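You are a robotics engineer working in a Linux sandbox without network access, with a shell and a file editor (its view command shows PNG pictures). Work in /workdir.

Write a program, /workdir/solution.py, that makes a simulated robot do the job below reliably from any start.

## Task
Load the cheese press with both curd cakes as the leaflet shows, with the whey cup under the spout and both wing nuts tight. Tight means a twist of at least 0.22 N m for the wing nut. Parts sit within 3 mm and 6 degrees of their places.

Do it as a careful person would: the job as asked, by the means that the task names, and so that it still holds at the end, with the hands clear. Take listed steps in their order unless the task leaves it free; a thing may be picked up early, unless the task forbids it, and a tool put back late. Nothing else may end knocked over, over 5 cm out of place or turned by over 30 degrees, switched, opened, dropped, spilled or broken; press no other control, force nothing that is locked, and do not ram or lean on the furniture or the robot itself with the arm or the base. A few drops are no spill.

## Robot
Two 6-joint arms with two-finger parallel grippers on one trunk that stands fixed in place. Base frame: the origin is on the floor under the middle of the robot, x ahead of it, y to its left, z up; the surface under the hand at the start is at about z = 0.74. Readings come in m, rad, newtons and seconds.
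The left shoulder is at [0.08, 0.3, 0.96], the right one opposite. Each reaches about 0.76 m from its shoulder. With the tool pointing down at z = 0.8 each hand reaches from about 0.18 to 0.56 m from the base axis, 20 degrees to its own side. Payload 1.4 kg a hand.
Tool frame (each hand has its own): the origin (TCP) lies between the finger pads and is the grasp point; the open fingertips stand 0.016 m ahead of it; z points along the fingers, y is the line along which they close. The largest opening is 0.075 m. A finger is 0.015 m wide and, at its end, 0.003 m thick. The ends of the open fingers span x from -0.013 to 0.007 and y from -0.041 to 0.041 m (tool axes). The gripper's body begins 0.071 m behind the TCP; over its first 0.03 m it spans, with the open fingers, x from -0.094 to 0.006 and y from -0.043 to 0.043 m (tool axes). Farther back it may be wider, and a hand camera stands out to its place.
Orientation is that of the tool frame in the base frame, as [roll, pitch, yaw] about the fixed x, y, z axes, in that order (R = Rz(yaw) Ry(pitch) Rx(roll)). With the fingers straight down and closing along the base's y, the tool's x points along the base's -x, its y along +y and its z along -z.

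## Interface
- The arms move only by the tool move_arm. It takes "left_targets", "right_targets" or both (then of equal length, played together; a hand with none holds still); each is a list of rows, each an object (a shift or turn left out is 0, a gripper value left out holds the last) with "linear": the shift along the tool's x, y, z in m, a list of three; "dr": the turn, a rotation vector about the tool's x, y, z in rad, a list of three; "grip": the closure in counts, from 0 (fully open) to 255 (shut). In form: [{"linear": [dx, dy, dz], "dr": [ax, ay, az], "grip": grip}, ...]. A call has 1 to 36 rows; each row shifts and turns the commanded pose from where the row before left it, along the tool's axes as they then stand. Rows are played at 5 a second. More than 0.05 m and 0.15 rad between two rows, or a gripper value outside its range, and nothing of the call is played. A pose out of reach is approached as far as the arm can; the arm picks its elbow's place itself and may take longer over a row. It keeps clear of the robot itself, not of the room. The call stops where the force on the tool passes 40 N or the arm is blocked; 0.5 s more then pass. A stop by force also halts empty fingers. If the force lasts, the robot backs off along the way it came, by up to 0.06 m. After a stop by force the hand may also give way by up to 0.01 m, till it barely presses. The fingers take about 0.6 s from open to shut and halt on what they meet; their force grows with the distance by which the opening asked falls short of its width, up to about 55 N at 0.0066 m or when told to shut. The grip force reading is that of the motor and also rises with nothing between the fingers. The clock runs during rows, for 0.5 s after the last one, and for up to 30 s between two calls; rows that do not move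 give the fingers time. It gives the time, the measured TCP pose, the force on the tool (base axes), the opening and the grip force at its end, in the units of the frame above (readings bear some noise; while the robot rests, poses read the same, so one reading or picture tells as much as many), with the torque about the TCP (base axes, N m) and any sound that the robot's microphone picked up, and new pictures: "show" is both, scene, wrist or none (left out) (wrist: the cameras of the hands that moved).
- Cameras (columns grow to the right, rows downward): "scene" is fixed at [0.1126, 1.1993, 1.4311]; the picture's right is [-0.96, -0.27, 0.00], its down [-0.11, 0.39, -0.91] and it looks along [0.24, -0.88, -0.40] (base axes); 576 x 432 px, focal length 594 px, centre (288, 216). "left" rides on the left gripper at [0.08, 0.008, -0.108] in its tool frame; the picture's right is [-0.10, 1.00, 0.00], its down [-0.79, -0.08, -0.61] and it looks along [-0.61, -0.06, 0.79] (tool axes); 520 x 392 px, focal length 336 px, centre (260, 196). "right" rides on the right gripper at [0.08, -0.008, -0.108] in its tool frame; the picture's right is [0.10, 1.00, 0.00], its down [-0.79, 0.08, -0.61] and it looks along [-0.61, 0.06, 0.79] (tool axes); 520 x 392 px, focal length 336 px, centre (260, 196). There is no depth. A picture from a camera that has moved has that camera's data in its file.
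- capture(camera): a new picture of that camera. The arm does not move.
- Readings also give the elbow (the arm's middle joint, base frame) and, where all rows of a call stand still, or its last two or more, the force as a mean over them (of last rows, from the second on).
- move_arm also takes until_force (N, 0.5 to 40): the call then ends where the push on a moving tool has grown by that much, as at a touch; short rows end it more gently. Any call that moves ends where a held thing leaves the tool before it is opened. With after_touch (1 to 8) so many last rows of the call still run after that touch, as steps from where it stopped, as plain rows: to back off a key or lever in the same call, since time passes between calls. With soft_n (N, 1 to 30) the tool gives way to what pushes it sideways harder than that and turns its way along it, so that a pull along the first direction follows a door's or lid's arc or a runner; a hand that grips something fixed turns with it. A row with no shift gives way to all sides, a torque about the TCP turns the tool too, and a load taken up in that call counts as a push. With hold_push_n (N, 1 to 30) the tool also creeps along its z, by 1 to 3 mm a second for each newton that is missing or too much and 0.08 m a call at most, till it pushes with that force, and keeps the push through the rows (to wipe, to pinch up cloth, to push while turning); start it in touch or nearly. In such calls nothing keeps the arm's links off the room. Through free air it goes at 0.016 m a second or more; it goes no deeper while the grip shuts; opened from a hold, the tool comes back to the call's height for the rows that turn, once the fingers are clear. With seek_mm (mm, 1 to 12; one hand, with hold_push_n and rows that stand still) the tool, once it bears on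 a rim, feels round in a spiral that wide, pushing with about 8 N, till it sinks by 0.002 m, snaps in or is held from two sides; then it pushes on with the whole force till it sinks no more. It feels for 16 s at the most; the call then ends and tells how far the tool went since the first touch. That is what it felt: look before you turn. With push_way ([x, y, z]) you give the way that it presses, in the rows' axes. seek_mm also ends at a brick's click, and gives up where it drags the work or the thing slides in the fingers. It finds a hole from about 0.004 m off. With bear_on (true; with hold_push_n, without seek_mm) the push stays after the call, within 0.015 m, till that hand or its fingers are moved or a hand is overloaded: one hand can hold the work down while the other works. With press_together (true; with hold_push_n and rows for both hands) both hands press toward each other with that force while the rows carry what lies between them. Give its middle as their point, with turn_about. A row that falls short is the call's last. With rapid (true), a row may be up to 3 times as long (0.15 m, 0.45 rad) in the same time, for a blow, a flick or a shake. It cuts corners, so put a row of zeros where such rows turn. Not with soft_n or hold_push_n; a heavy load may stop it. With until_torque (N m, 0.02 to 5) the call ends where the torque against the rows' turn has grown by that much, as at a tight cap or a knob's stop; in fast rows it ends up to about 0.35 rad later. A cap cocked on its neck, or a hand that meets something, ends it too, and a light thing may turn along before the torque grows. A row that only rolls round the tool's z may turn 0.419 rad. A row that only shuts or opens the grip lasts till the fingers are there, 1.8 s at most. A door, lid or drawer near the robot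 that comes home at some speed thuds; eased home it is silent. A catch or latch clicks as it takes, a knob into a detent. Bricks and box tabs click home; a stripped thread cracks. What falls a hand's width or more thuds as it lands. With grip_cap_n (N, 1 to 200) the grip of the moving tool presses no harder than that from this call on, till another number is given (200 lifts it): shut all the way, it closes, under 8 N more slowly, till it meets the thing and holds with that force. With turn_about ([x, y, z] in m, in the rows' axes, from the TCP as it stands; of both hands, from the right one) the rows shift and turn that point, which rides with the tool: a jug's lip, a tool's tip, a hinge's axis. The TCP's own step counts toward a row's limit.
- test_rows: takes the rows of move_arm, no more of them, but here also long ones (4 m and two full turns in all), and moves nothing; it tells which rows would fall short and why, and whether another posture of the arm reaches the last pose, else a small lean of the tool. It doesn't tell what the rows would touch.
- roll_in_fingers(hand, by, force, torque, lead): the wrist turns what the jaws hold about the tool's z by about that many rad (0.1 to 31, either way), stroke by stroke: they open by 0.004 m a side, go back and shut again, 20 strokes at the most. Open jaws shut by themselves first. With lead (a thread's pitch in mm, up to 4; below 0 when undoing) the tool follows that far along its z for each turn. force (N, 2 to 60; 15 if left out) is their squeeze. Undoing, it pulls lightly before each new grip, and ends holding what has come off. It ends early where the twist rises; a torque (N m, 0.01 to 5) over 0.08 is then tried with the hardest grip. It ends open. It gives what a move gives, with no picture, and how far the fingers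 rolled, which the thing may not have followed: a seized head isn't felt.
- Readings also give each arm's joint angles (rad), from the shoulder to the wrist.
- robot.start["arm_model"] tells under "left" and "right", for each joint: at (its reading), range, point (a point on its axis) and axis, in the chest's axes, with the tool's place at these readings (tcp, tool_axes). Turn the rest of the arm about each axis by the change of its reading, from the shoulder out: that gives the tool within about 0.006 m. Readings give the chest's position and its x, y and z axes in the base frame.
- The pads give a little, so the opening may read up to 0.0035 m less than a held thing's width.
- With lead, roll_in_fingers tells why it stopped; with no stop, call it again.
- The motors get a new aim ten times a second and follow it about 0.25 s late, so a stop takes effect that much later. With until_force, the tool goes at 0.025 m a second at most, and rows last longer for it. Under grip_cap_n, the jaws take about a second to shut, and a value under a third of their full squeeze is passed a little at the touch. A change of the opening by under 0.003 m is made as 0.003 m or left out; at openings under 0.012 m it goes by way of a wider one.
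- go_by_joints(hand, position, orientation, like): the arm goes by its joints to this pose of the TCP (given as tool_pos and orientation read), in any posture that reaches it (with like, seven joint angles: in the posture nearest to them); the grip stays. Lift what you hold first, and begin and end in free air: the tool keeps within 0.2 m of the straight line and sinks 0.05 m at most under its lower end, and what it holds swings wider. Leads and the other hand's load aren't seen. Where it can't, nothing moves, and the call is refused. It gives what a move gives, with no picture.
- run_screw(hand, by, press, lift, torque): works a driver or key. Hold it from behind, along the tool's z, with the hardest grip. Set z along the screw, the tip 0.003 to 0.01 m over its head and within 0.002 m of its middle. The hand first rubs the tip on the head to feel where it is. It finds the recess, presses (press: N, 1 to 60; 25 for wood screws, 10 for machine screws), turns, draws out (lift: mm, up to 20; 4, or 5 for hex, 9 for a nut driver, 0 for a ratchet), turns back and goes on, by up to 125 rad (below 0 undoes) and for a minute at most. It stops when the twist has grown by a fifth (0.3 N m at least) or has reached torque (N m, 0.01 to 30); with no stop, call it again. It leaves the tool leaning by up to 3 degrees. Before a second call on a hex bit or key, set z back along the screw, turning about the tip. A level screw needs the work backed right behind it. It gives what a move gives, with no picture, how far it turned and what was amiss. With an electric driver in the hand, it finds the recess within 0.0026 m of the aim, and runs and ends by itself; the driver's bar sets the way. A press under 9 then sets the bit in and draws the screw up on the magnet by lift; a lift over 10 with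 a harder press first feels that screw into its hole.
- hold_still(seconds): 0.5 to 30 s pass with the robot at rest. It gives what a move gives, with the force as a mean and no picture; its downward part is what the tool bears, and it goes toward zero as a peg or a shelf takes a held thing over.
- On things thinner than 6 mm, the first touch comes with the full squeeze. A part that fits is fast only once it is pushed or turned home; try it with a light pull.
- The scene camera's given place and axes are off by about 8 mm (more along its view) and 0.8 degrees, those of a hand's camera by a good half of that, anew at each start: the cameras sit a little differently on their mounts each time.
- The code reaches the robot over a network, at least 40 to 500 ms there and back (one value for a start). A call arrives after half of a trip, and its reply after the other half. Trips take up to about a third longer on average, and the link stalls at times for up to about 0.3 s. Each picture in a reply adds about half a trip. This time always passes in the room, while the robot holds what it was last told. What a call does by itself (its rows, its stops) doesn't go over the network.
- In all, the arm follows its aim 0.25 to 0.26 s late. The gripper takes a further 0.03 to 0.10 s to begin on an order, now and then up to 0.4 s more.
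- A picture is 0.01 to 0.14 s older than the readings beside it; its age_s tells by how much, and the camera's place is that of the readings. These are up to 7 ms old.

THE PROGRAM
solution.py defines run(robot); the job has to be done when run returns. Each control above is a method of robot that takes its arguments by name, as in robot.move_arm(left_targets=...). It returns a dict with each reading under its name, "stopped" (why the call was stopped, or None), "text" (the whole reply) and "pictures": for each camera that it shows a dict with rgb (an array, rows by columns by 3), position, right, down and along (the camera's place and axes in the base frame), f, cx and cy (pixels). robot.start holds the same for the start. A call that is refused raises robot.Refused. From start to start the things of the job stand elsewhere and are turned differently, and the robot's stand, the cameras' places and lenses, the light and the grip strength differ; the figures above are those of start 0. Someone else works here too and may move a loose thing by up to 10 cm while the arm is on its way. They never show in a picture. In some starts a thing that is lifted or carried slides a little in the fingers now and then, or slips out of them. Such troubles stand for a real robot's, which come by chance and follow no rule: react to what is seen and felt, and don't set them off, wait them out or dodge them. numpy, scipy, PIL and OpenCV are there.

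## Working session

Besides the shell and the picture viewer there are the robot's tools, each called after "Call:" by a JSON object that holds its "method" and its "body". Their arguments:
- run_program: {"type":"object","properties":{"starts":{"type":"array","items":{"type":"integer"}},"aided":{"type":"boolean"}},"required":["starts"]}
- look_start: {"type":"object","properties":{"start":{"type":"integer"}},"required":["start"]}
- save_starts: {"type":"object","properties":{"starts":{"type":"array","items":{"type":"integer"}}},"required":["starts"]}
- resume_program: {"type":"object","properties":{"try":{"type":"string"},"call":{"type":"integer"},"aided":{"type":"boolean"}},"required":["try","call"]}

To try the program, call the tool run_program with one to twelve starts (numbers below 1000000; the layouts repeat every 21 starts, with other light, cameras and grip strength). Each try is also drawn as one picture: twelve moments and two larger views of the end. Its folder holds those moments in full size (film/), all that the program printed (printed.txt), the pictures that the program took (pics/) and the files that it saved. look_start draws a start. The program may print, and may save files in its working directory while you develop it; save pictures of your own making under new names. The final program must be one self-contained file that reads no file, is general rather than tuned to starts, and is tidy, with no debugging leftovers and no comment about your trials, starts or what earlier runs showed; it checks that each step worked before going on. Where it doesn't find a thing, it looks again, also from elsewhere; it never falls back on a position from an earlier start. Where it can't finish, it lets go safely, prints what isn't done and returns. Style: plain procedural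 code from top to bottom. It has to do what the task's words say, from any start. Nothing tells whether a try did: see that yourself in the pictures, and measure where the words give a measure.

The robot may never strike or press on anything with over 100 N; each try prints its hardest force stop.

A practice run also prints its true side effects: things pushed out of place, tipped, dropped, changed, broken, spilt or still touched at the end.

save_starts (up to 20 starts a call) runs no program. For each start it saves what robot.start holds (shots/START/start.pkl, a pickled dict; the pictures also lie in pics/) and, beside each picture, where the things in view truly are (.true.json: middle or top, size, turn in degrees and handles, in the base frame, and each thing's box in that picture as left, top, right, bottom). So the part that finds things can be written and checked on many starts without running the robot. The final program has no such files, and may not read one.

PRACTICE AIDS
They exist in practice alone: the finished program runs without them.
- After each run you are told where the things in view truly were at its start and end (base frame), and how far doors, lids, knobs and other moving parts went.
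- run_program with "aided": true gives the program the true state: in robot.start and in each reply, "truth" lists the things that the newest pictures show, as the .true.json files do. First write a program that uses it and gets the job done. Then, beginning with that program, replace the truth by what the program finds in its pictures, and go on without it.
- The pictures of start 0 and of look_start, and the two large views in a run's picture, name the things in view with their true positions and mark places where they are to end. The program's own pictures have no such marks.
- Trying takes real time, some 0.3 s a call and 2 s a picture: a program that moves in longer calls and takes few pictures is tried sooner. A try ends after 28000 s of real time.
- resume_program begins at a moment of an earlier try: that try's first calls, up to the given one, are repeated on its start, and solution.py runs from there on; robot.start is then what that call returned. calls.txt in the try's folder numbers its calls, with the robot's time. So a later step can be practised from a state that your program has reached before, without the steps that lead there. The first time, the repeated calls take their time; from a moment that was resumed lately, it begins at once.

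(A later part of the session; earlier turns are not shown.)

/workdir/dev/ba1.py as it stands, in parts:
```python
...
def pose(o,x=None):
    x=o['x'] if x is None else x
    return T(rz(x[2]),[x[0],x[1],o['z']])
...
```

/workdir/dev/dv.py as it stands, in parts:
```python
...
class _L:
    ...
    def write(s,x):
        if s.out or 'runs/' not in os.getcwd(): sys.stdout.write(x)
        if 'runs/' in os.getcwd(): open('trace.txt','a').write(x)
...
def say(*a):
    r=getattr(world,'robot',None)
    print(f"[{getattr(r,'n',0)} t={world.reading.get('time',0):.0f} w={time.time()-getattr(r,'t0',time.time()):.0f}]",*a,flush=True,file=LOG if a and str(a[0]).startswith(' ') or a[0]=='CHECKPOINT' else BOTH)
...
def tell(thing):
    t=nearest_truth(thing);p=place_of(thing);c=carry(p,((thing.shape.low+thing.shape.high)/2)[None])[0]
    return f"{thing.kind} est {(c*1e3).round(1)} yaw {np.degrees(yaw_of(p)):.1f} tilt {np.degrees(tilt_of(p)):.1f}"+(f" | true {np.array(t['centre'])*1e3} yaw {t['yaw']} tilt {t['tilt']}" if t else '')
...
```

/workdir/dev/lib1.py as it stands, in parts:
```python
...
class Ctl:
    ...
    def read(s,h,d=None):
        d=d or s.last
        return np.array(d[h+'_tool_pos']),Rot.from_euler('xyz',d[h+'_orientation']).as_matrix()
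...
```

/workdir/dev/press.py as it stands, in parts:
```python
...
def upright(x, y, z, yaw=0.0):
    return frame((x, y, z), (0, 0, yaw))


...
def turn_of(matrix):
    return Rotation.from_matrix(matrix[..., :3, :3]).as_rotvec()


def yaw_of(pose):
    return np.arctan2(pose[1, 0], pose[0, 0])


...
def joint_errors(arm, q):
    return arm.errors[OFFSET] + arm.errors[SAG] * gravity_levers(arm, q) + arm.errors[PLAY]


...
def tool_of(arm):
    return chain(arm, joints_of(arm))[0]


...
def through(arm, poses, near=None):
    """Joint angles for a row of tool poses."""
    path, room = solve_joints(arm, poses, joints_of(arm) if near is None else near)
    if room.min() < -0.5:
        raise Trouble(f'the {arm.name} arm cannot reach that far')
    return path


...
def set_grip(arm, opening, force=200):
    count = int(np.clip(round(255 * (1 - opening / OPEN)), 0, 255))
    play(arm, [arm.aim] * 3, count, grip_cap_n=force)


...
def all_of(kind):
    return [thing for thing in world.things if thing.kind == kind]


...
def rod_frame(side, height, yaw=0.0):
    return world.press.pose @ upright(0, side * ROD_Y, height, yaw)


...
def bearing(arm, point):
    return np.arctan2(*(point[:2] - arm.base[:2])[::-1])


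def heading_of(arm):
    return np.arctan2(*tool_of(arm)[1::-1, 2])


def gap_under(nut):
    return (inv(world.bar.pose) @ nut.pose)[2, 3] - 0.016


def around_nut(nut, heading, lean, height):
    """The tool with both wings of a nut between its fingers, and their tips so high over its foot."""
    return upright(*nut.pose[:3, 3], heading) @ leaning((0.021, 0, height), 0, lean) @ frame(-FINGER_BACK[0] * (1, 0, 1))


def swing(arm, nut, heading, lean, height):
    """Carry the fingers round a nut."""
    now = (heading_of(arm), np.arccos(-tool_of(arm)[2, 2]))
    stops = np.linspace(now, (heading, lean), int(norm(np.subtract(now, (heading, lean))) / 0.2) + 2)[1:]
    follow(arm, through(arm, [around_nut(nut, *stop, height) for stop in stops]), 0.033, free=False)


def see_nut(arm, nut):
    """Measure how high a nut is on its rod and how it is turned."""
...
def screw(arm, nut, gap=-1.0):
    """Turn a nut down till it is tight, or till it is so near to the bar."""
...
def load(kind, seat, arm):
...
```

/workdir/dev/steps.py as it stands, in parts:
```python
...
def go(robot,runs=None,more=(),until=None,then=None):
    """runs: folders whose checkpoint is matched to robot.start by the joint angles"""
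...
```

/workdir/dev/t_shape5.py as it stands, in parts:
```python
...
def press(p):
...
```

```bash
cd /workdir; python3 -c "
import pickle,numpy as np
np.set_printoptions(precision=3,suppress=True,linewidth=170)
for run,a,b in (('027_start3',6,62),('028_start3',6,26)):
  log=pickle.load(open(f'runs/{run}/log.pkl','rb'))
  for i,(m,kw,r) in enumerate(log):
    if a<=i<b and m!='capture': print(716+i,m[:4],np.array(r['left_joint angles'])[[0,1,3,4,5,6]],r['left_wrist_torque'],r['left_contact_force'],r['left_grip_width'],r['left_grasp_force'])
"
```

```text
722 move [ 0.682  0.557  1.775 -0.213  2.726  0.508] [0.05, 0.03, 0.01] [0.5, 0.3, -0.1] 0.0602 0.2
723 move [ 0.684  0.555  1.773 -0.215  2.728  0.511] [0.04, -0.05, 0.33] [0.4, -1.2, -0.7] 0.0264 10.3
724 hold [ 0.684  0.555  1.773 -0.216  2.73   0.511] [0.09, -0.03, 0.32] [-1.3, -1.2, -0.6] 0.0263 10.1
725 hold [ 0.684  0.555  1.773 -0.218  2.731  0.511] [0.11, -0.04, 0.25] [-1.3, -2.0, 0.0] 0.0262 9.1
726 hold [ 0.684  0.555  1.775 -0.218  2.733  0.513] [-0.01, 0.03, 0.39] [0.5, -0.8, 0.0] 0.0258 14.2
727 hold [ 0.684  0.555  1.775 -0.22   2.735  0.515] [0.02, 0.01, 0.44] [-0.8, -1.0, -0.2] 0.0256 13.6
728 move [ 0.682  0.555  1.775 -0.22   2.737  0.522] [0.05, 0.02, 0.47] [-0.2, -0.7, 0.1] 0.0251 15.6
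729 hold [ 0.682  0.557  1.773 -0.22   2.738  0.527] [0.05, -0.07, 0.43] [-0.4, 0.5, -0.5] 0.0247 15.0
730 hold [ 0.682  0.555  1.775 -0.222  2.74   0.527] [0.0, -0.01, 0.47] [1.7, -1.0, -0.6] 0.0242 16.2
731 hold [ 0.682  0.555  1.775 -0.223  2.74   0.525] [0.18, -0.09, 0.51] [-1.4, -1.5, -1.1] 0.0239 15.6
732 hold [ 0.684  0.555  1.775 -0.225  2.742  0.524] [0.15, -0.09, 0.54] [-1.7, -1.5, -1.7] 0.0235 15.3
733 move [ 0.684  0.555  1.775 -0.227  2.744  0.525] [0.21, -0.18, 0.66] [-2.2, -1.8, -3.0] 0.0223 21.4
734 hold [ 0.684  0.557  1.775 -0.227  2.745  0.525] [0.0, -0.02, 0.74] [0.1, -2.4, -0.4] 0.0211 21.6
735 hold [ 0.684  0.557  1.775 -0.229  2.747  0.524] [0.04, -0.01, 0.69] [0.0, -1.9, -1.8] 0.0199 21.2
736 hold [ 0.684  0.557  1.773 -0.227  2.749  0.531] [-0.04, -0.03, 0.7] [0.1, -0.9, -0.7] 0.0187 20.8
737 hold [ 0.684  0.557  1.773 -0.225  2.751  0.539] [0.0, -0.12, 0.6] [-2.0, -1.2, -1.0] 0.0175 21.1
738 move [ 0.684  0.557  1.773 -0.227  2.751  0.539] [-0.26, 0.02, 0.5] [0.2, 0.1, -1.0] 0.0169 29.0
739 move [ 0.59   0.407  2.114 -0.719  2.243  0.175] [-0.13, -0.03, 0.04] [-1.5, 0.8, -0.6] 0.0157 30.9
740 move [ 0.424  0.344  2.225 -0.822  1.642  0.017] [0.0, -0.01, 0.06] [-3.1, 0.8, -0.2] 0.0156 31.1
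741 move [ 0.253  0.391  2.14  -0.744  1.028 -0.136] [0.08, 0.03, 0.06] [-1.5, 0.7, 1.1] 0.0156 30.9
742 move [ 0.148  0.531  1.85  -0.37   0.503 -0.421] [-0.06, 0.09, 0.08] [-0.3, 0.3, 0.8] 0.0156 31.1
743 move [ 0.12   0.764  1.306  0.604  0.255 -1.103] [0.1, 0.19, 1.1] [2.0, -2.3, 1.0] 0.0168 32.9
744 move [ 0.122  0.764  1.306  0.604  0.255 -1.131] [0.01, 0.05, 0.05] [1.6, -0.2, 0.0] 0.0596 0.2
745 move [ 0.408  0.435  1.602  0.227  1.576 -0.014] [0.03, -0.02, 0.01] [-0.2, -0.4, -0.8] 0.0596 0.0
747 move [0.698 0.752 1.325 0.585 2.904 1.101] [-0.03, -0.01, -0.03] [-1.2, 2.7, -0.6] 0.0596 0.2
748 move [0.698 0.752 1.326 0.59  2.908 1.096] [0.03, 0.03, 0.15] [-0.8, -1.1, -0.6] 0.0398 13.1
749 hold [0.698 0.75  1.326 0.588 2.909 1.096] [-0.06, 0.02, 0.14] [-0.2, -2.0, -0.2] 0.0397 13.4
750 hold [0.698 0.75  1.326 0.588 2.909 1.096] [0.02, 0.04, 0.15] [-0.5, -2.0, -0.8] 0.0397 13.1
751 hold [0.698 0.75  1.326 0.588 2.909 1.096] [0.04, 0.06, 0.13] [-1.0, -1.4, -0.1] 0.0397 13.4
752 hold [0.698 0.75  1.326 0.588 2.909 1.096] [0.05, -0.01, 0.16] [-1.0, -1.9, -0.3] 0.0397 13.1
753 move [0.7   0.752 1.326 0.588 2.909 1.098] [0.03, 0.1, 0.17] [0.1, -0.4, -0.1] 0.0397 16.3
754 hold [0.7   0.752 1.326 0.588 2.909 1.098] [0.0, 0.02, 0.2] [0.4, -1.3, 0.0] 0.0397 16.1
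755 hold [0.7   0.752 1.326 0.588 2.909 1.098] [0.06, 0.04, 0.19] [0.2, -1.0, 0.6] 0.0397 16.0
756 hold [0.7   0.752 1.326 0.588 2.909 1.098] [0.04, 0.0, 0.18] [-0.1, -1.3, 0.2] 0.0397 15.7
757 hold [0.7   0.752 1.326 0.588 2.909 1.098] [0.05, 0.02, 0.2] [0.3, -1.4, 0.4] 0.0397 15.6
758 move [0.698 0.75  1.328 0.586 2.909 1.096] [0.05, 0.02, 0.29] [-0.5, -2.0, 0.1] 0.0396 21.2
759 hold [0.698 0.75  1.328 0.586 2.909 1.096] [0.04, 0.0, 0.22] [0.5, -2.5, -0.9] 0.0396 21.2
760 hold [0.698 0.75  1.328 0.585 2.909 1.096] [0.01, -0.05, 0.28] [1.0, -1.9, 0.3] 0.0396 20.8
761 hold [0.698 0.75  1.328 0.585 2.909 1.096] [0.0, 0.02, 0.26] [0.1, -2.2, 0.1] 0.0396 20.7
762 hold [0.698 0.75  1.328 0.585 2.911 1.096] [0.03, 0.1, 0.21] [1.6, -3.3, 0.7] 0.0396 21.8
763 move [0.698 0.75  1.33  0.581 2.909 1.096] [0.11, -0.08, 0.31] [0.0, 1.0, 0.9] 0.0395 31.9
764 hold [0.698 0.75  1.33  0.583 2.909 1.098] [0.07, 0.06, 0.38] [-0.7, 1.0, -0.3] 0.0395 31.8
765 hold [0.698 0.75  1.328 0.583 2.909 1.098] [0.09, 0.03, 0.38] [-2.2, 0.1, -0.3] 0.0395 31.3
766 hold [0.698 0.75  1.328 0.583 2.909 1.098] [0.07, -0.08, 0.38] [-1.1, 0.1, 0.3] 0.0395 31.9
767 hold [0.698 0.75  1.328 0.583 2.909 1.1  ] [0.01, -0.07, 0.36] [-0.6, 0.7, 0.1] 0.0395 32.0
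768 move [0.698 0.75  1.328 0.583 2.909 1.1  ] [0.08, 0.07, 0.48] [-0.2, 0.6, -0.2] 0.0395 42.6
769 hold [0.698 0.75  1.328 0.583 2.909 1.1  ] [0.08, 0.0, 0.5] [-0.5, 0.0, 0.1] 0.0395 42.7
770 hold [0.698 0.75  1.328 0.585 2.909 1.101] [0.07, 0.08, 0.46] [0.0, 1.1, 0.1] 0.0395 43.3
771 hold [0.698 0.75  1.328 0.585 2.909 1.101] [0.04, 0.0, 0.52] [-1.4, 0.7, -0.3] 0.0395 42.1
772 hold [0.698 0.75  1.328 0.585 2.909 1.101] [0.07, -0.03, 0.52] [-1.1, 0.9, 0.2] 0.0394 42.6
773 move [0.698 0.752 1.328 0.586 2.909 1.103] [0.1, -0.02, 0.55] [-2.0, 0.8, -0.5] 0.0394 54.0
774 hold [0.698 0.752 1.326 0.586 2.909 1.103] [0.12, -0.06, 0.57] [-0.4, 0.9, 1.0] 0.0394 54.1
775 hold [0.698 0.752 1.326 0.586 2.909 1.105] [0.02, 0.09, 0.6] [-1.1, 1.2, 1.0] 0.0394 53.7
776 hold [0.698 0.752 1.326 0.588 2.909 1.105] [0.06, 0.09, 0.57] [-0.7, 1.6, 0.4] 0.0394 53.3
777 hold [0.698 0.752 1.326 0.588 2.909 1.105] [0.03, -0.04, 0.62] [-0.5, 0.9, -0.2] 0.0394 53.9
722 move [0.7   0.747 1.342 0.567 2.902 1.093] [0.0, -0.03, -0.01] [0.0, 2.4, -0.5] 0.0602 0.2
723 move [0.7   0.747 1.339 0.574 2.904 1.105] [-0.07, -0.16, -0.06] [-1.8, 1.4, -0.9] 0.0155 34.6
724 move [0.691 0.641 1.562 0.175 2.852 0.834] [-0.05, -0.14, 0.13] [1.7, -4.9, -1.2] 0.0155 34.6
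725 hold [0.691 0.639 1.571 0.152 2.848 0.81 ] [-0.04, -0.19, 0.13] [1.9, -4.1, -0.6] 0.0154 34.4
726 move [ 0.684  0.578  1.721 -0.129  2.777  0.614] [-0.1, -0.05, 0.1] [1.4, -3.0, 0.5] 0.0155 34.4
727 hold [ 0.684  0.576  1.73  -0.152  2.773  0.592] [-0.03, -0.17, 0.1] [1.3, -4.0, -0.8] 0.0155 34.3
728 move [ 0.672  0.534  1.831 -0.325  2.688  0.469] [-0.12, -0.04, 0.16] [2.3, -1.8, 0.3] 0.0154 34.3
729 hold [ 0.672  0.532  1.836 -0.337  2.681  0.457] [-0.1, -0.19, 0.06] [2.2, -2.2, -1.4] 0.0154 33.4
730 move [ 0.656  0.496  1.923 -0.473  2.583  0.361] [-0.12, -0.01, 0.12] [3.7, -2.1, -1.4] 0.0154 34.0
731 hold [ 0.656  0.494  1.927 -0.48   2.576  0.356] [-0.1, -0.07, 0.06] [2.1, -2.2, -1.2] 0.0154 34.5
732 move [ 0.637  0.464  1.997 -0.579  2.471  0.281] [-0.17, -0.01, 0.11] [2.9, -2.2, -0.3] 0.0154 33.7
733 hold [ 0.635  0.461  2.002 -0.586  2.461  0.276] [-0.07, -0.14, 0.12] [3.0, -2.1, -0.2] 0.0154 34.4
734 move [ 0.616  0.438  2.058 -0.661  2.37   0.239] [-0.11, -0.09, 0.73] [2.9, -4.5, -2.2] 0.0157 35.5
735 hold [ 0.613  0.435  2.061 -0.663  2.356  0.23 ] [-0.25, 0.04, 0.5] [2.3, -3.5, -1.5] 0.0157 35.6
736 move [ 0.586  0.412  2.108 -0.716  2.25   0.201] [-0.17, -0.03, 0.8] [3.5, -4.0, -1.8] 0.0166 36.1
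737 hold [ 0.585  0.408  2.11  -0.717  2.239  0.187] [-0.18, 0.07, 0.65] [3.9, -3.9, -0.6] 0.0165 34.9
738 move [ 0.562  0.394  2.149 -0.766  2.147  0.164] [-0.09, 0.07, 1.07] [4.1, -5.5, -2.5] 0.0166 35.6
739 hold [ 0.557  0.391  2.154 -0.77   2.122  0.147] [-0.07, -0.17, 0.7] [1.5, -4.1, -2.1] 0.0166 36.0
740 move [ 0.555  0.382  2.154 -0.77   2.087  0.12 ] [-0.02, -0.01, 0.07] [2.2, -1.6, -1.0] 0.0596 0.1
741 move [ 0.414  0.433  1.613  0.218  1.581 -0.009] [0.04, -0.03, 0.03] [-0.7, -0.2, -0.5] 0.0596 0.1
```

```bash
cd /workdir; cat > solution.py <<'E'
import sys; sys.path.insert(0,'/workdir/dev')
from steps import *
def tw(arm,nut):
    lever=tool_of(arm)[:3,3]-nut.pose[:3,3];r=world.reading;return round(float((r[arm.name+'_wrist_torque']+np.cross(lever,r[arm.name+'_contact_force']))[2]),2)
def T(arm):
    t=[t for t in world.truth if t['name']=='wing nut' and (t['centre'][1]-world.press.pose[1,3])*arm.side>0]
    b=[t for t in world.truth if t['name']=='pressure bar']
    return (t[0]['yaw'],t[0]['foot_top_z']) if t else None,(b[0]['foot_top_z'],b[0]['tilt']) if b else None,world.reading.get('sound')
def safe(f,*a,**k):
    try: f(*a,**k)
    except Trouble as e: say('stop',str(e)[:80])
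LIM=[1.2]
def fine(arm,nut):
    mid=bearing(arm,nut.pose[:3,3]);end=mid-SWING
    h=min(end+.2+(yaw_of(nut.pose)-.3-end-.2)%np.pi,mid+SWING)
    swing(arm,nut,h,TURNING,.005);set_grip(arm,0,50);say('shut',arm.name,round(np.degrees(h)),arm.opening,tw(arm,nut),T(arm));top=0
    while h>end+.05:
        q0,q1=through(arm,[around_nut(nut,a,TURNING,.005) for a in(h,h-.09)]);h-=.09
        safe(play,arm,[led(arm,q1-joint_errors(arm,q1),np.sign(q1-q0))]);t1=tw(arm,nut)
        say('h',round(np.degrees(h)),round(np.degrees(heading_of(arm)-h),1),t1,arm.opening,world.reading[arm.name+'_contact_force'],*T(arm))
        if t1>LIM[0] or arm.opening>.041: top=1;break
    nut.pose=upright(*nut.pose[:3,3],heading_of(arm)+np.arcsin(min(arm.opening/0.046,1)))
    set_grip(arm,.06);swing(arm,nut,mid,LOOKING,.007);see_nut(arm,nut)
    say('free',tell(nut),round(gap_under(nut),4),np.degrees(turn_of(world.bar.pose@inv(rod_frame(0,0,np.pi/2)))[0]));CNT[0]+=1
    return top or CNT[0]>=3
CNT=[0]
def over():
    P.stroke=fine
    P.screw(world.arms[0],max(all_of('nut'),key=lambda t:t.pose[1,3]))
def run(robot): go(robot,['026_start3'],[('over',over)],then='over')
E
```

```text
(no output)
```

Call:
{"method": "resume_program", "body": {"try": "026_start3", "call": 530, "aided": true}}

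```text
start 3: the program ran to its end; ended at 1195 s after 99 calls; force stops 0; side effects: none; picture: runs/029_start3/film.png
truly, at the start (base frame, m): whey pan middle [0.557, 0.231, 0.749], turned -91.0 degrees; cheese mould middle [0.333, 0.226, 0.775], turned -74.0 degrees; curd cake middle [0.367, -0.18, 0.774], turned -84.0 degrees; wooden follower middle [0.509, -0.181, 0.767], turned -89.0 degrees; cheese mould middle [0.449, 0.21, 0.775], turned -91.0 degrees; curd cake middle [0.377, -0.263, 0.774], turned -84.0 degrees; wooden follower middle [0.614, -0.313, 0.767], turned -98.0 degrees; pressure bar middle [0.543, -0.384, 0.748], turned -2.0 degrees; whey cup middle [0.54, 0.435, 0.762], turned -80.0 degrees; wing nut middle [0.389, -0.479, 0.751], turned -80.0 degrees; wing nut middle [0.638, -0.464, 0.751], turned -77.0 degrees; curd board middle [0.372, -0.222, 0.746], turned -84.0 degrees
truly, at the end (base frame, m): whey pan middle [0.523, 0.0, 0.811], turned -91.0 degrees; cheese mould middle [0.538, 0.04, 0.841], turned -5.0 degrees; wooden follower middle [0.537, -0.04, 0.882], turned -140.0 degrees; cheese mould middle [0.537, -0.04, 0.841], turned -82.0 degrees; wooden follower middle [0.538, 0.04, 0.882], turned -48.0 degrees; pressure bar middle [0.537, -0.001, 0.919], turned 90.0 degrees; whey cup middle [0.447, 0.0, 0.772], turned -66.0 degrees; wing nut middle [0.538, 0.1, 0.934], turned -73.0 degrees; wing nut middle [0.538, -0.1, 0.943], turned -61.0 degrees; curd board middle [0.372, -0.222, 0.746], turned -84.0 degrees; press leaflet middle [0.753, 0.007, 0.873], turned -86.0 degrees
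946]) ([0.907, 0.93], 2) None
[604 t=1168 w=118] h 19 0.0 0.04 0.015 [5.0, -2.8, -0.3] (35.0, [0.924, 0.946]) ([0.907, 0.93], 2) None
[605 t=1169 w=119] h 14 -0.2 0.03 0.015 [6.0, -3.1, 0.2] (29.0, [0.924, 0.946]) ([0.907, 0.93], 2) None
[606 t=1170 w=121] h 8 0.1 0.06 0.015 [5.7, -2.8, 0.4] (24.0, [0.924, 0.946]) ([0.907, 0.93], 2) None
[607 t=1171 w=122] h 3 -0.1 0.08 0.015 [6.8, -2.2, -2.0] (19.0, [0.924, 0.946]) ([0.907, 0.93], 2) None
[608 t=1172 w=124] h -2 0.1 0.04 0.015 [5.6, -2.9, -0.9] (14.0, [0.924, 0.946]) ([0.907, 0.93], 2) None
[609 t=1172 w=125] h -7 0.5 0.07 0.015 [6.5, -3.7, -1.0] (9.0, [0.924, 0.946]) ([0.907, 0.93], 2) None
[610 t=1173 w=127] h -12 0.6 0.06 0.015 [7.9, -3.9, -2.6] (4.0, [0.924, 0.946]) ([0.907, 0.93], 2) None
[611 t=1174 w=128] h -17 0.6 -0.01 0.015 [8.0, -4.5, -2.1] (-1.0, [0.924, 0.946]) ([0.907, 0.929], 2) None
[612 t=1175 w=129] h -23 0.5 0.07 0.015 [6.6, -3.9, -1.8] (-6.0, [0.924, 0.946]) ([0.907, 0.93], 2) None
[613 t=1176 w=131] h -28 0.7 0.06 0.015 [1.8, -1.3, 0.1] (-11.0, [0.924, 0.946]) ([0.907, 0.93], 2) None
[614 t=1176 w=132] h -33 0.7 0.09 0.015 [0.7, -1.7, -0.1] (-16.0, [0.924, 0.946]) ([0.907, 0.93], 2) None
[615 t=1177 w=134] h -38 1.2 0.05 0.015 [0.5, -2.4, -0.9] (-21.0, [0.924, 0.946]) ([0.907, 0.93], 2) None
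[616 t=1178 w=135] h -43 1.1 0.06 0.015 [1.3, -3.1, -0.2] (-26.0, [0.924, 0.946]) ([0.907, 0.93], 2) None
[617 t=1179 w=137] h -48 1.2 0.09 0.0149 [1.0, -1.6, 0.5] (-31.0, [0.924, 0.946]) ([0.907, 0.93], 2) None
[618 t=1179 w=138] h -53 1.1 0.09 0.0149 [-0.8, -1.4, -0.7] (-36.0, [0.923, 0.946]) ([0.907, 0.931], 2) None
[619 t=1180 w=140] h -59 1.0 0.06 0.0149 [-1.2, -1.4, 0.2] (-41.0, [0.923, 0.946]) ([0.907, 0.93], 2) None
[620 t=1181 w=141] h -64 0.7 0.08 0.0149 [-3.2, -1.6, -0.8] (-47.0, [0.923, 0.946]) ([0.907, 0.929], 1) None
[621 t=1182 w=142] h -69 0.8 0.06 0.0149 [-2.6, -1.4, 0.7] (-52.0, [0.923, 0.946]) ([0.906, 0.93], 2) None
[622 t=1182 w=144] h -74 0.6 0.07 0.0149 [-2.6, -1.5, -0.6] (-57.0, [0.923, 0.946]) ([0.906, 0.931], 2) None
[623 t=1183 w=145] h -79 0.4 0.06 0.0149 [-2.3, -2.0, 0.0] (-63.0, [0.923, 0.946]) ([0.906, 0.931], 2) None
[624 t=1184 w=147] h -84 0.4 0.04 0.015 [-4.0, -1.5, -0.6] (-68.0, [0.923, 0.945]) ([0.906, 0.931], 2) None
[625 t=1185 w=148] h -90 0.4 0.04 0.015 [-2.1, -1.9, 0.0] (-73.0, [0.923, 0.945]) ([0.906, 0.931], 2) None
[628 t=1191 w=154] free nut est [532.2  98.7 935.8] yaw -72.3 tilt 0.0 | true [538. 100. 934.] yaw -73.0 tilt 0 -0.0004 -0.0773705057781642
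```

```bash
cd /workdir; grep -v "look\|grip\|turns" runs/029_start3/trace.txt | awk '{ $1="";$2="";$3=""; print}' | cut -c1-110 | awk 'NR%2==1 || /free|shut/' | head -40
```

```text
   resumed /workdir/runs/026_start3/ck_downl.pkl 0.0
   shut left 45 0.0147 -0.04 ((59.0, [0.925, 0.947]), ([0.909, 0.925], 0), None)
   h 39 0.9 -0.03 0.0148 [5.0, -3.3, -0.6] (55.0, [0.925, 0.947]) ([0.909, 0.925], 0) None
   h 29 0.7 0.03 0.0148 [5.2, -2.7, -0.5] (45.0, [0.925, 0.947]) ([0.909, 0.925], 0) None
   h 19 -0.3 0.01 0.0148 [7.3, -2.8, 0.3] (33.0, [0.925, 0.947]) ([0.909, 0.925], 0) None
   h 8 -0.7 0.05 0.0147 [9.6, -4.3, -1.5] (23.0, [0.925, 0.947]) ([0.909, 0.925], 0) None
   h -2 -0.3 0.07 0.0147 [11.6, -4.4, -2.9] (13.0, [0.925, 0.947]) ([0.909, 0.925], 0) None
   h -12 0.4 0.07 0.0147 [13.6, -5.0, -3.1] (3.0, [0.925, 0.947]) ([0.909, 0.925], 0) None
   h -23 0.5 0.1 0.0147 [15.4, -6.8, -4.3] (-7.0, [0.925, 0.947]) ([0.909, 0.925], 0) None
   h -33 1.2 0.04 0.0147 [7.5, -5.3, 0.0] (-17.0, [0.925, 0.947]) ([0.909, 0.925], 0) None
   h -43 1.4 0.04 0.0147 [4.4, -4.4, -0.8] (-27.0, [0.925, 0.947]) ([0.909, 0.925], 0) None
   h -53 1.5 0.04 0.0147 [2.2, -3.1, -0.6] (-37.0, [0.925, 0.947]) ([0.909, 0.925], 0) None
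   h -64 0.9 0.0 0.0147 [0.2, -3.9, 0.4] (-48.0, [0.925, 0.947]) ([0.909, 0.926], 0) None
   h -74 0.9 0.02 0.0147 [-0.8, -3.6, 0.0] (-58.0, [0.925, 0.947]) ([0.909, 0.926], 0) None
   h -84 -0.1 -0.0 0.0147 [-2.5, -2.8, -0.6] (-69.0, [0.925, 0.947]) ([0.908, 0.926], 0) None
   free nut est [532.2 98.8 936.6] yaw -73.7 tilt 0.0 | true [538. 100. 936.] yaw -75.0 tilt 0 0.0004 -0.07851
   shut left 45 0.0151 -0.04 ((-121.0, [0.924, 0.947]), ([0.908, 0.926], 0), None)
   h 39 0.5 0.04 0.0151 [1.9, -3.3, 0.0] (-125.0, [0.924, 0.947]) ([0.908, 0.926], 1) None
   h 29 0.7 0.07 0.015 [2.6, -2.6, 0.0] (-135.0, [0.924, 0.947]) ([0.908, 0.927], 1) None
   h 19 -0.0 0.04 0.015 [5.6, -3.1, -0.3] (-146.0, [0.924, 0.946]) ([0.908, 0.927], 1) None
   h 8 0.2 0.04 0.015 [6.1, -3.0, -1.0] (-156.0, [0.924, 0.946]) ([0.908, 0.927], 1) None
   h -2 -0.0 0.07 0.015 [6.0, -3.0, -1.4] (-166.0, [0.924, 0.946]) ([0.908, 0.927], 1) None
   h -12 0.4 0.05 0.015 [8.7, -4.4, -0.9] (-176.0, [0.924, 0.946]) ([0.908, 0.927], 1) None
   h -23 0.5 0.07 0.015 [7.4, -3.8, -1.7] (174.0, [0.924, 0.946]) ([0.908, 0.928], 1) None
   h -33 0.8 0.07 0.015 [2.7, -2.0, -0.1] (164.0, [0.924, 0.946]) ([0.908, 0.928], 1) None
   h -43 1.3 0.02 0.015 [1.7, -2.9, 0.0] (154.0, [0.924, 0.946]) ([0.908, 0.928], 1) None
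   h -53 1.2 0.06 0.015 [0.6, -3.3, 0.3] (144.0, [0.924, 0.946]) ([0.908, 0.928], 1) None
   h -64 0.8 0.03 0.015 [-2.0, -0.8, 0.5] (133.0, [0.924, 0.946]) ([0.907, 0.928], 1) None
   h -74 0.8 0.05 0.015 [-2.1, -1.7, 0.1] (123.0, [0.924, 0.946]) ([0.907, 0.928], 1) None
   h -84 0.6 0.05 0.015 [-3.5, -1.7, 0.1] (112.0, [0.924, 0.946]) ([0.907, 0.928], 1) None
   LOOSEN bar
   free nut est [532.2 98.8 936. ] yaw -72.3 tilt 0.0 | true [538. 100. 935.] yaw 107.0 tilt 0 -0.0002 -0.0776
   shut left 45 0.015 0.02 ((59.0, [0.924, 0.946]), ([0.907, 0.929], 1), None)
   h 34 0.5 0.06 0.015 [1.7, -3.3, -0.2] (51.0, [0.924, 0.946]) ([0.907, 0.929], 2) None
   h 24 0.3 0.04 0.015 [4.3, -2.7, 0.9] (40.0, [0.924, 0.946]) ([0.907, 0.93], 2) None
   h 14 -0.2 0.03 0.015 [6.0, -3.1, 0.2] (29.0, [0.924, 0.946]) ([0.907, 0.93], 2) None
   h 3 -0.1 0.08 0.015 [6.8, -2.2, -2.0] (19.0, [0.924, 0.946]) ([0.907, 0.93], 2) None
   h -7 0.5 0.07 0.015 [6.5, -3.7, -1.0] (9.0, [0.924, 0.946]) ([0.907, 0.93], 2) None
   h -17 0.6 -0.01 0.015 [8.0, -4.5, -2.1] (-1.0, [0.924, 0.946]) ([0.907, 0.929], 2) None
   h -28 0.7 0.06 0.015 [1.8, -1.3, 0.1] (-11.0, [0.924, 0.946]) ([0.907, 0.93], 2) None
```

```bash
cd /workdir; python3 - <<'E'
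s=open('solution.py').read()
s=s[:s.index('def over')]+'''def over():
    P.stroke=fine
    for k in (0,1,0,1):
        CNT[0]=0
        P.screw(world.arms[k],max(all_of('nut'),key=lambda t:t.pose[1,3]*SIDES[k]))
def run(robot): go(robot,['026_start3'],[('over',over)],then='over')
'''
s=s.replace("say('h',","say(' h',").replace("world.reading[arm.name+'_contact_force'],*T(arm))","*T(arm))")
open('solution.py','w').write(s)
E
```

```text
(no output)
```

Call:
{"method": "resume_program", "body": {"try": "026_start3", "call": 653, "aided": true}}

```text
start 3: the program ran to its end; ended at 1569 s after 85 calls; force stops 0; side effects: none; picture: runs/030_start3/film.png
truly, at the start (base frame, m): whey pan middle [0.557, 0.231, 0.749], turned -91.0 degrees; cheese mould middle [0.333, 0.226, 0.775], turned -74.0 degrees; curd cake middle [0.367, -0.18, 0.774], turned -84.0 degrees; wooden follower middle [0.509, -0.181, 0.767], turned -89.0 degrees; cheese mould middle [0.449, 0.21, 0.775], turned -91.0 degrees; curd cake middle [0.377, -0.263, 0.774], turned -84.0 degrees; wooden follower middle [0.614, -0.313, 0.767], turned -98.0 degrees; pressure bar middle [0.543, -0.384, 0.748], turned -2.0 degrees; whey cup middle [0.54, 0.435, 0.762], turned -80.0 degrees; wing nut middle [0.389, -0.479, 0.751], turned -80.0 degrees; wing nut middle [0.638, -0.464, 0.751], turned -77.0 degrees; curd board middle [0.372, -0.222, 0.746], turned -84.0 degrees
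truly, at the end (base frame, m): whey pan middle [0.523, 0.0, 0.811], turned -91.0 degrees; cheese mould middle [0.538, 0.041, 0.841], turned -5.0 degrees; wooden follower middle [0.537, -0.04, 0.882], turned -140.0 degrees; cheese mould middle [0.537, -0.04, 0.841], turned -81.0 degrees; wooden follower middle [0.539, 0.041, 0.882], turned -48.0 degrees; pressure bar middle [0.538, -0.001, 0.917], turned 90.0 degrees; whey cup middle [0.447, 0.0, 0.772], turned -66.0 degrees; wing nut middle [0.538, 0.1, 0.936], turned -68.0 degrees; wing nut middle [0.538, -0.1, 0.936], turned -93.0 degrees; curd board middle [0.372, -0.222, 0.746], turned -84.0 degrees; press leaflet middle [0.753, 0.007, 0.873], turned -86.0 degrees
[653 t=1426 w=0] resumed /workdir/runs/026_start3/ck_tightr.pkl 0.0
[661 t=1445 w=19] shut left 45 0.0155 -0.06 ((59.0, [0.925, 0.947]), ([0.908, 0.925], 0), None)
[690 t=1472 w=69] free nut est [532.3  98.9 936.6] yaw -67.4 tilt 0.0 | true [538. 100. 936.] yaw -68.0 tilt 0 0.0004 -0.039357762187713675
[699 t=1495 w=90] shut right 90 0.0362 0.71 ((-33.0, [0.925, 0.947]), ([0.909, 0.925], 0), None)
[700 t=1496 w=93] stop the right arm stopped in row 1 (right hand): the held thing left the tool; the c
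[709 t=1506 w=109] free nut est [ 532.6 -100.9  936.5] yaw 81.7 tilt 0.0 | true [ 538. -100.  936.] yaw -98.0 tilt 0 0.0001 -0.03640451200642127
[718 t=1529 w=135] shut left 45 0.0398 0.52 ((-69.0, [0.925, 0.947]), ([0.908, 0.925], 0), None)
[724 t=1537 w=150] free nut est [532.3  98.9 936.3] yaw 112.3 tilt 0.0 | true [538. 100. 936.] yaw -69.0 tilt 0 0.0002 -0.04000029525306329
[733 t=1559 w=176] shut right 69 0.0154 0.49 ((-93.0, [0.925, 0.947]), ([0.909, 0.925], 0), None)
[737 t=1565 w=184] free nut est [ 532.6 -100.9  936.6] yaw 86.4 tilt 0.0 | true [ 538. -100.  936.] yaw -93.0 tilt 0 0.0002 -0.039000118934645084
```

```bash
cd /workdir; grep -v "look\|grip\|turns" runs/030_start3/trace.txt | awk '{ $1="";$2="";$3=""; print}' | sed 's/0\.9//g; s/None//; s/[][(),]//g' | cut -c1-100 | head -120
```

```text
   resumed /workdir/runs/026_start3/ck_tightr.pkl 0.0
   shut left 45 0.0155 -0.06 59.0 25 47 08 25 0 
   h 39 0.3 0.07 0.0154 56.0 25 47 08 25 0 
   h 34 0.6 0.08 0.0154 51.0 25 47 08 25 0 
   h 29 0.6 0.05 0.0154 46.0 25 47 08 25 0 
   h 24 0.3 0.09 0.0154 41.0 25 47 08 25 0 
   h 19 0.6 0.09 0.0154 36.0 25 47 08 25 0 
   h 14 0.6 0.08 0.0154 30.0 25 47 08 25 0 
   h 8 0.8 0.1 0.0154 26.0 25 47 08 25 0 
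   h 3 1.8 0.88 0.0155 23.0 25 47 09 25 0 
   h -2 2.4 5 0.0157 19.0 25 47 09 25 0 
   h -7 2.9 9 0.0157 14.0 25 47 09 25 0 
   h -12 2.8 1.05 0.0158 9.0 25 47 09 25 0 
   h -17 2.8 1.03 0.0159 5.0 25 47 09 25 0 
   h -23 2.5 0.84 0.0161 0.0 25 47 09 25 0 
   h -28 1.0 0.15 0.0154 -9.0 25 47 08 25 0 
   h -33 1.0 0.08 0.0154 -15.0 25 47 08 25 0 
   h -38  0.11 0.0154 -20.0 25 47 08 25 0 
   h -43 1.0 0.13 0.0154 -25.0 25 47 08 25 0 
   h -48 0.8 0.08 0.0154 -30.0 25 47 08 25 0 
   h -53 1.0 0.11 0.0154 -35.0 25 47 08 25 0 
   h -59 0.2 0.11 0.0154 -41.0 25 47 08 25 0 
   h -64 0.8 0.19 0.0154 -46.0 25 47 08 25 0 
   h -69 1.0 0.14 0.0154 -51.0 25 47 08 24 0 
   h -74 0.5 0.14 0.0154 -56.0 25 47 08 24 0 
   h -79 0.5 0.13 0.0154 -61.0 25 47 08 24 0 
   h -84 0.4 0.15 0.0154 -67.0 25 47 08 24 0 
   h -90 0.8 1.36 0.016 -69.0 25 47 08 25 0 
   LOOSEN bar
   free nut est 532.3 98.9 936.6 yaw -67.4 tilt 0.0 | true 538. 100. 936. yaw -68.0 tilt 0 0.0004 -0
   shut right 90 0.0362 0.71 -33.0 25 47 09 25 0 
   stop the right arm stopped in row 1 right hand: the held thing left the tool; the c
   h 85 0.8 0.07 0.0154 -77.0 24 46 08 25 0 
   h 80 1.4 0.08 0.0154 -81.0 24 46 08 25 0 
   h 75 1.2 0.1 0.0154 -87.0 24 46 08 25 0 
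   h 70 1.4 0.14 0.0154 -92.0 24 46 08 25 0 
   h 65 1.1 0.12 0.0154 -98.0 24 46 08 25 0 
   h 59 2.6 1.15 0.0159 -98.0 24 46 08 25 0 
   h 54 4.5 2.44 0.0172 -98.0 24 46 08 25 0 
   LOOSEN bar
   free nut est  532.6 -10 936.5 yaw 81.7 tilt 0.0 | true  538. -100. 936. yaw -98.0 tilt 0 0.0001 -
   LOOSEN bar
   shut left 45 0.0398 0.52 -69.0 25 47 08 25 0 
   h 39 0.6 1.04 0.0402 -69.0 25 47 08 24 0 
   h 34 0.6 4 0.0408 -69.0 25 47 08 25 0 
   h 29 0.5 0.62 0.0412 -69.0 25 47 08 25 0 
   free nut est 532.3 98.9 936.3 yaw 112.3 tilt 0.0 | true 538. 100. 936. yaw -69.0 tilt 0 0.0002 -0
   LOOSEN nut
   shut right 69 0.0154 0.49 -93.0 25 47 09 25 0 
   h 64 3.1 1.24 0.0157 -93.0 25 47 09 25 0 
   LOOSEN bar
   free nut est  532.6 -10 936.6 yaw 86.4 tilt 0.0 | true  538. -100. 936. yaw -93.0 tilt 0 0.0002 -
   CHECKPOINT over
```

```bash
cd /workdir; tail -2 runs/030_start3/calls.txt | cut -c1-150; python3 - <<'E'
s=open('solution.py').read()
s=s[:s.index('def over')]+'''def back(arm,nut):
    mid=bearing(arm,nut.pose[:3,3]);end=mid-SWING
    h=min(end+.2+(yaw_of(nut.pose)-.3-end-.2)%np.pi,mid+SWING)
    swing(arm,nut,h,TURNING,.005);set_grip(arm,0,50);say('shut',arm.name,round(np.degrees(h)),arm.opening,tw(arm,nut),T(arm))
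    def step(d):
        nonlocal h
        q0,q1=through(arm,[around_nut(nut,a,TURNING,.005) for a in(h,h+d)]);h+=d
        safe(play,arm,[led(arm,q1-joint_errors(arm,q1),np.sign(q1-q0))]);t1=tw(arm,nut)
        say(' h',round(np.degrees(h)),round(np.degrees(heading_of(arm)-h),1),t1,arm.opening,*T(arm));return t1
    for k in range(10): step(.03)
    for k in range(30):
        if step(-.03)>2.6: break
    for k in range(12): step(.03)
    set_grip(arm,.06);swing(arm,nut,mid,LOOKING,.007);see_nut(arm,nut);return True
def over():
    P.stroke=back
    P.screw(world.arms[1],min(all_of('nut'),key=lambda t:t.pose[1,3]))
def run(robot): go(robot,['030_start3'],[('over',over)],then='over')
'''
open('solution.py','w').write(s)
E
```

```text
737 1565.2 s capture
738 1568.9 s move_arm
```

Call:
{"method": "resume_program", "body": {"try": "030_start3", "call": 738, "aided": true}}

```text
start 3: the program ran to its end; ended at 1630 s after 63 calls; force stops 0; side effects: none; picture: runs/031_start3/film.png
truly, at the start (base frame, m): whey pan middle [0.557, 0.231, 0.749], turned -91.0 degrees; cheese mould middle [0.333, 0.226, 0.775], turned -74.0 degrees; curd cake middle [0.367, -0.18, 0.774], turned -84.0 degrees; wooden follower middle [0.509, -0.181, 0.767], turned -89.0 degrees; cheese mould middle [0.449, 0.21, 0.775], turned -91.0 degrees; curd cake middle [0.377, -0.263, 0.774], turned -84.0 degrees; wooden follower middle [0.614, -0.313, 0.767], turned -98.0 degrees; pressure bar middle [0.543, -0.384, 0.748], turned -2.0 degrees; whey cup middle [0.54, 0.435, 0.762], turned -80.0 degrees; wing nut middle [0.389, -0.479, 0.751], turned -80.0 degrees; wing nut middle [0.638, -0.464, 0.751], turned -77.0 degrees; curd board middle [0.372, -0.222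, 0.746], turned -84.0 degrees
truly, at the end (base frame, m): whey pan middle [0.523, 0.0, 0.811], turned -91.0 degrees; cheese mould middle [0.538, 0.041, 0.841], turned -5.0 degrees; wooden follower middle [0.537, -0.04, 0.882], turned -140.0 degrees; cheese mould middle [0.537, -0.04, 0.841], turned -81.0 degrees; wooden follower middle [0.539, 0.041, 0.882], turned -48.0 degrees; pressure bar middle [0.538, -0.001, 0.917], turned 90.0 degrees; whey cup middle [0.447, 0.0, 0.772], turned -66.0 degrees; wing nut middle [0.538, 0.1, 0.936], turned -69.0 degrees; wing nut middle [0.538, -0.1, 0.936], turned -98.0 degrees; curd board middle [0.372, -0.222, 0.746], turned -84.0 degrees; press leaflet middle [0.753, 0.007, 0.873], turned -86.0 degrees
[738 t=1569 w=0] resumed /workdir/runs/030_start3/ck_over.pkl 0.0
[745 t=1582 w=15] shut right 69 0.0153 0.48 ((-93.0, [0.925, 0.947]), ([0.909, 0.925], 0), None)
```

```bash
cd /workdir; grep -v "look\|grip\|turns" runs/031_start3/trace.txt | awk '{ $1="";$2="";$3=""; print}' | sed 's/ 0\.9\([0-9][0-9]\)/ \1/g;s/\[0\.9/ /g; s/None//; s/[][(),]//g' | cut -c1-100 | head -70
```

```text
   resumed /workdir/runs/030_start3/ck_over.pkl 0.0
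   shut right 69 0.0153 0.48 -93.0  25 47  09 25 0 
   h 71 -0.1 -0.29 0.0153 -93.0  25 47  09 25 0 
   h 73 -0.3 -0.19 0.0154 -93.0  25 47  09 25 0 
   h 75 -0.6 -0.46 0.0154 -93.0  25 47  09 25 0 
   h 76 -0.7 -0.36 0.0154 -93.0  25 47  09 25 0 
   h 78 -0.5 -0.38 0.0155 -93.0  25 47  09 25 0 
   h 80 -0.2 -0.33 0.0156 -93.0  25 47  09 25 0 
   h 81 -0.4 -0.28 0.0156 -92.0  25 47  09 25 0 
   h 83 -0.1 -0.28 0.0156 -92.0  25 47  09 25 0 
   h 85 -0.2 -0.24 0.0157 -92.0  25 47  09 25 0 
   h 87 -0.2 -0.15 0.0156 -92.0  25 47  09 25 0 
   h 85 0.9 0.13 0.0156 -92.0  24 47  08 25 0 
   h 83 0.7 0.08 0.0155 -92.0  25 47  09 25 0 
   h 81 0.9 0.09 0.0155 -92.0  25 47  09 25 0 
   h 80 0.9 0.21 0.0154 -92.0  25 47  09 25 0 
   h 78 0.9 0.13 0.0154 -92.0  25 47  09 25 0 
   h 76 1.0 0.14 0.0154 -92.0  25 47  09 25 0 
   h 75 1.1 0.13 0.0153 -92.0  25 47  09 25 0 
   h 73 0.8 0.08 0.0152 -92.0  25 47  09 25 0 
   h 71 1.2 0.29 0.0152 -92.0  25 47  09 25 0 
   h 69 1.5 0.67 0.0152 -92.0  25 47  09 25 0 
   h 68 2.3 1.06 0.0153 -92.0  25 47  09 25 0 
   h 66 2.6 1.04 0.0156 -92.0  25 47  09 25 0 
   h 64 2.9 1.17 0.0157 -92.0  25 47  09 25 0 
   h 63 3.5 1.63 0.0161 -93.0  25 47  09 25 0 
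   h 61 4.1 2.13 0.0164 -93.0  25 47  09 25 0 
   h 59 4.5 2.28 0.0168 -94.0  25 47  09 25 0 
   h 57 4.5 2.33 0.0174 -95.0  25 47  09 25 0 
   h 56 4.7 2.37 0.0179 -95.0  25 47  09 25 0 
   h 54 4.8 2.26 0.0184 -96.0  25 47  09 25 0 
   h 52 4.7 2.37 0.0191 -97.0  25 47  09 25 0 
   h 50 4.9 2.29 0.0196 -98.0  25 47  09 25 0 
   h 49 4.9 2.41 0.0204 -98.0  25 47  09 25 0 
   h 47 4.9 2.34 0.0216 -98.0  25 47  09 25 0 
   h 45 4.9 2.33 0.0226 -98.0  25 47  09 25 0 
   h 44 5.0 2.33 0.0236 -98.0  25 47  09 25 0 
   h 42 5.2 2.32 0.0246 -98.0  25 47  09 25 0 
   h 40 4.9 2.18 0.0256 -98.0  25 47  09 25 0 
   h 38 4.9 2.22 0.0266 -98.0  25 47  09 25 0 
   h 37 4.9 2.22 0.0275 -98.0  25 47  09 25 0 
   h 35 4.8 2.21 0.0285 -98.0  25 47  09 25 0 
   h 37 3.0 1.45 0.0286 -98.0  25 47  09 25 0 
   h 38 2.3 1.32 0.0281 -98.0  25 47  09 25 0 
   h 40 2.0 1.4 0.0274 -98.0  25 47  09 25 0 
   h 42 2.0 1.36 0.0264 -98.0  25 47  09 25 0 
   h 44 1.8 1.33 0.0256 -98.0  25 47  09 25 0 
   h 45 2.4 1.53 0.0243 -98.0  25 47  09 25 0 
   h 47 2.4 1.57 0.0232 -98.0  25 47  09 25 0 
   h 49 2.2 1.63 0.0223 -98.0  25 47  09 25 0 
   h 50 2.7 1.66 0.0209 -98.0  25 47  09 25 0 
   h 52 2.8 1.72 0.0197 -98.0  25 47  09 25 0 
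   h 54 2.5 1.77 0.0186 -98.0  25 47  09 25 0 
   h 56 2.7 1.85 0.0174 -98.0  25 47  09 25 0 
   CHECKPOINT over
```

```bash
cd /workdir; python3 -c "
import pickle,glob,collections
c=collections.Counter()
for f in ['017_start3','018_start3','023_start3','026_start3','027_start3','030_start3','031_start3']:
  log=pickle.load(open(f'runs/{f}/log.pkl','rb'))
  for i,(m,kw,r) in enumerate(log):
    for k in r: c[k]+=1
    for l in r.get('text','').split('\n'):
        if any(w in l for w in ('sound','crack','click','thud','heard','microph')): print(f,i,m,l[:150])
print(c)
" | cut -c1-900 | tail -20
```

```text
Counter({'stopped': 1062, 'text': 1062, 'truth': 1062, 'pictures': 1062, 'time': 835, 'left_tool_pos': 835, 'left_orientation': 835, 'left_contact_force': 835, 'left_wrist_torque': 835, 'left_grip_width': 835, 'left_grasp_force': 835, 'left_joint angles': 835, 'left_elbow': 835, 'right_tool_pos': 835, 'right_orientation': 835, 'right_contact_force': 835, 'right_wrist_torque': 835, 'right_grip_width': 835, 'right_grasp_force': 835, 'right_joint angles': 835, 'right_elbow': 835, 'chest position': 835, 'chest axes': 835, "left joints allow a turn about the tool's z of": 383, "right joints allow a turn about the tool's z of": 322, 'left_mean force': 308, 'right_mean force': 308, 'taken': 228, 'arm_model': 7, 'stopped in row 1 (right hand)': 6, 'stopped in row 1 (left hand)': 3, 'stopped in row 3 (left hand)': 1})
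```

```bash
cd /workdir; for r in 017_start0 017_start2; do grep -B1 "DONE" runs/$r/trace.txt | grep -v "^--" | cut -c1-170; grep "plan" runs/$r/trace.txt | cut -c1-100; done; grep "search" runs/017_start14/trace.txt | cut -c1-200
```

```text
[71 t=160 w=182]  look l pre0.65 pan0.77 cup0.78
[71 t=160 w=182] DONE cup est [452.   -4.3 772.9] yaw 19.7 tilt 0.8 | true [448.  -1. 772.] yaw -44.0 tilt 0
[111 t=233 w=260]  look l pre0.88 pan0.78 cup0.95
[111 t=233 w=260] DONE pan est [522.7  -4.5 811.8] yaw -0.7 tilt 0.7 | true [524.  -1. 811.] yaw -90.0 tilt 0
[144 t=294 w=312]  look l pre0.00 mou0.95 fol1.00 fol0.95 bar1.00 pan0.80
[144 t=294 w=312] DONE mould est [539.7 -44.1 842.1] yaw -81.0 tilt 0.3 | true [538. -41. 841.] yaw -170.0 tilt 0
[184 t=366 w=377]  look l pre0.94 mou0.98 mou0.96 pan0.89
[184 t=366 w=377] DONE mould est [541.3  35.3 841.9] yaw 59.3 tilt 0.2 | true [540.  39. 841.] yaw -64.0 tilt 0
[225 t=443 w=449]  look r pre0.82 cak1.00 mou0.86 mou0.83 pan0.69
[225 t=443 w=449] DONE cake est [540.1  35.  833.4] yaw -41.9 tilt 0.1 | true [540.  38. 832.] yaw -144.0 tilt 0
[251 t=495 w=496]  look r pre0.92 cak0.94 cak1.00 mou0.85 mou0.89 pan0.89
[251 t=495 w=496] DONE cake est [539.7 -44.9 833.5] yaw -81.6 tilt 0.8 | true [540. -42. 832.] yaw 178.0 tilt 0
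[275 t=543 w=543]  look r pre0.79 mou0.79 mou0.80 fol0.94 pan0.86
[275 t=543 w=543] DONE follower est [539.9  36.3 882.2] yaw 77.7 tilt 0.1 | true [539.  39. 882.] yaw -4.0 tilt 0
[318 t=620 w=621]  look r pre0.91 mou0.91 mou0.89 fol0.93 fol0.97 pan0.82
[318 t=620 w=621] DONE follower est [539.6 -45.1 881.8] yaw -71.0 tilt 0.4 | true [538. -42. 882.] yaw -134.0 tilt 0
[70 t=152 w=180]  look l pre0.66 boa0.67 fol0.68 pan0.75 cup0.76
[70 t=152 w=180] DONE cup est [450.7  51.1 772.1] yaw 30.1 tilt 1.1 | true [448.  49. 772.] yaw -38.0 tilt 0
[102 t=208 w=242]  look l pre0.87 boa0.65 fol1.00 pan0.74 cup0.00
[102 t=208 w=243] DONE pan est [521.7  52.9 811.7] yaw 0.0 tilt 1.2 | true [524.  50. 811.] yaw -90.0 tilt 0
[131 t=263 w=293]  look l pre0.00 boa1.00 cak0.94 cak0.99 mou0.91 fol0.98 bar0.99 pan0.51
[131 t=263 w=293] DONE mould est [539.1  13.7 842. ] yaw 0.2 tilt 0.7 | true [538.  10. 841.] yaw -54.0 tilt 0
[158 t=315 w=339]  look l pre0.77 boa0.00 cak0.94 mou0.88 mou0.96 fol0.98 fol0.97 bar0.92 pan0.81 cup0.00 nut0.66
[158 t=315 w=339] DONE mould est [538.5  92.5 841.4] yaw -110.1 tilt 0.4 | true [539.  89. 841.] yaw 177.0 tilt 0
[209 t=425 w=441]  look r pre0.76 mou0.76 mou0.69
[209 t=425 w=441] DONE cake est [540.7  91.2 832.8] yaw -19.8 tilt 0.6 | true [537.  88. 832.] yaw -104.0 tilt 0
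[261 t=528 w=530]  look r pre0.77 mou0.75 mou0.75 fol0.95
[261 t=528 w=530] DONE cake est [542.7  13.1 832.8] yaw 8.7 tilt 0.9 | true [536.  11. 832.] yaw -69.0 tilt 0
[288 t=575 w=575]  look r pre0.80 mou0.67 mou0.63 fol0.78 pan0.00
[288 t=575 w=575] DONE follower est [538.6  91.7 882.1] yaw 30.1 tilt 0.6 | true [539.  89. 882.] yaw -65.0 tilt 0
[315 t=623 w=626]  look r pre0.73 mou0.61 mou0.81 fol0.98 fol0.94
[315 t=623 w=627] DONE follower est [538.   12.2 882.2] yaw -50.3 tilt 0.7 | true [538.   9. 882.] yaw -124.0 tilt 0
[4 t=7 w=7]  search press [(0.96, 0.55, [587, 14]), (0.96, 0.48, [587, 14]), (0.96, 0.46, [587, 14]), (0.96, 0.46, [587, 14])]
[46 t=77 w=60]  search board [(0.61, 0.39, [438, -252]), (0.59, 0.23, [438, -252]), (0.57, 0.16, [438, -252]), (0.44, 0.14, [550, -427])]
[46 t=77 w=66]  search cake [(0.81, 0.58, [430, -211]), (0.67, 0.49, [444, -296]), (0.59, 0.21, [443, -295]), (0.55, 0.17, [808, 196])]
[46 t=77 w=71]  search mould [(0.94, 0.71, [498, 310]), (0.94, 0.7, [486, 186]), (0.93, 0.44, [497, 310]), (0.55, 0.25, [609, 259])]
[46 t=77 w=80]  search follower [(0.94, 0.68, [690, -226]), (0.91, 0.66, [555, -300]), (0.93, 0.39, [688, -226]), (0.92, 0.36, [554, -300])]
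[46 t=77 w=86]  search bar [(0.97, 0.71, [581, -394]), (0.91, 0.59, [580, -394]), (0.94, 0.53, [582, -394]), (0.79, 0.44, [558, -396])]
[46 t=77 w=98]  search pan [(0.74, 0.56, [653, 272]), (0.69, 0.39, [648, 273]), (0.69, 0.38, [650, 273]), (0.69, 0.38, [651, 271])]
[46 t=77 w=103]  search cup [(0.89, 0.61, [467, 394]), (0.57, 0.33, [815, 200]), (0.58, 0.3, [825, 206]), (0.56, 0.27, [828, 201])]
[46 t=77 w=111]  search nut [(0.82, 0.5, [377, -472]), (0.8, 0.48, [476, -472]), (0.56, 0.25, [838, 215]), (0.54, 0.23, [835, 227])]
```

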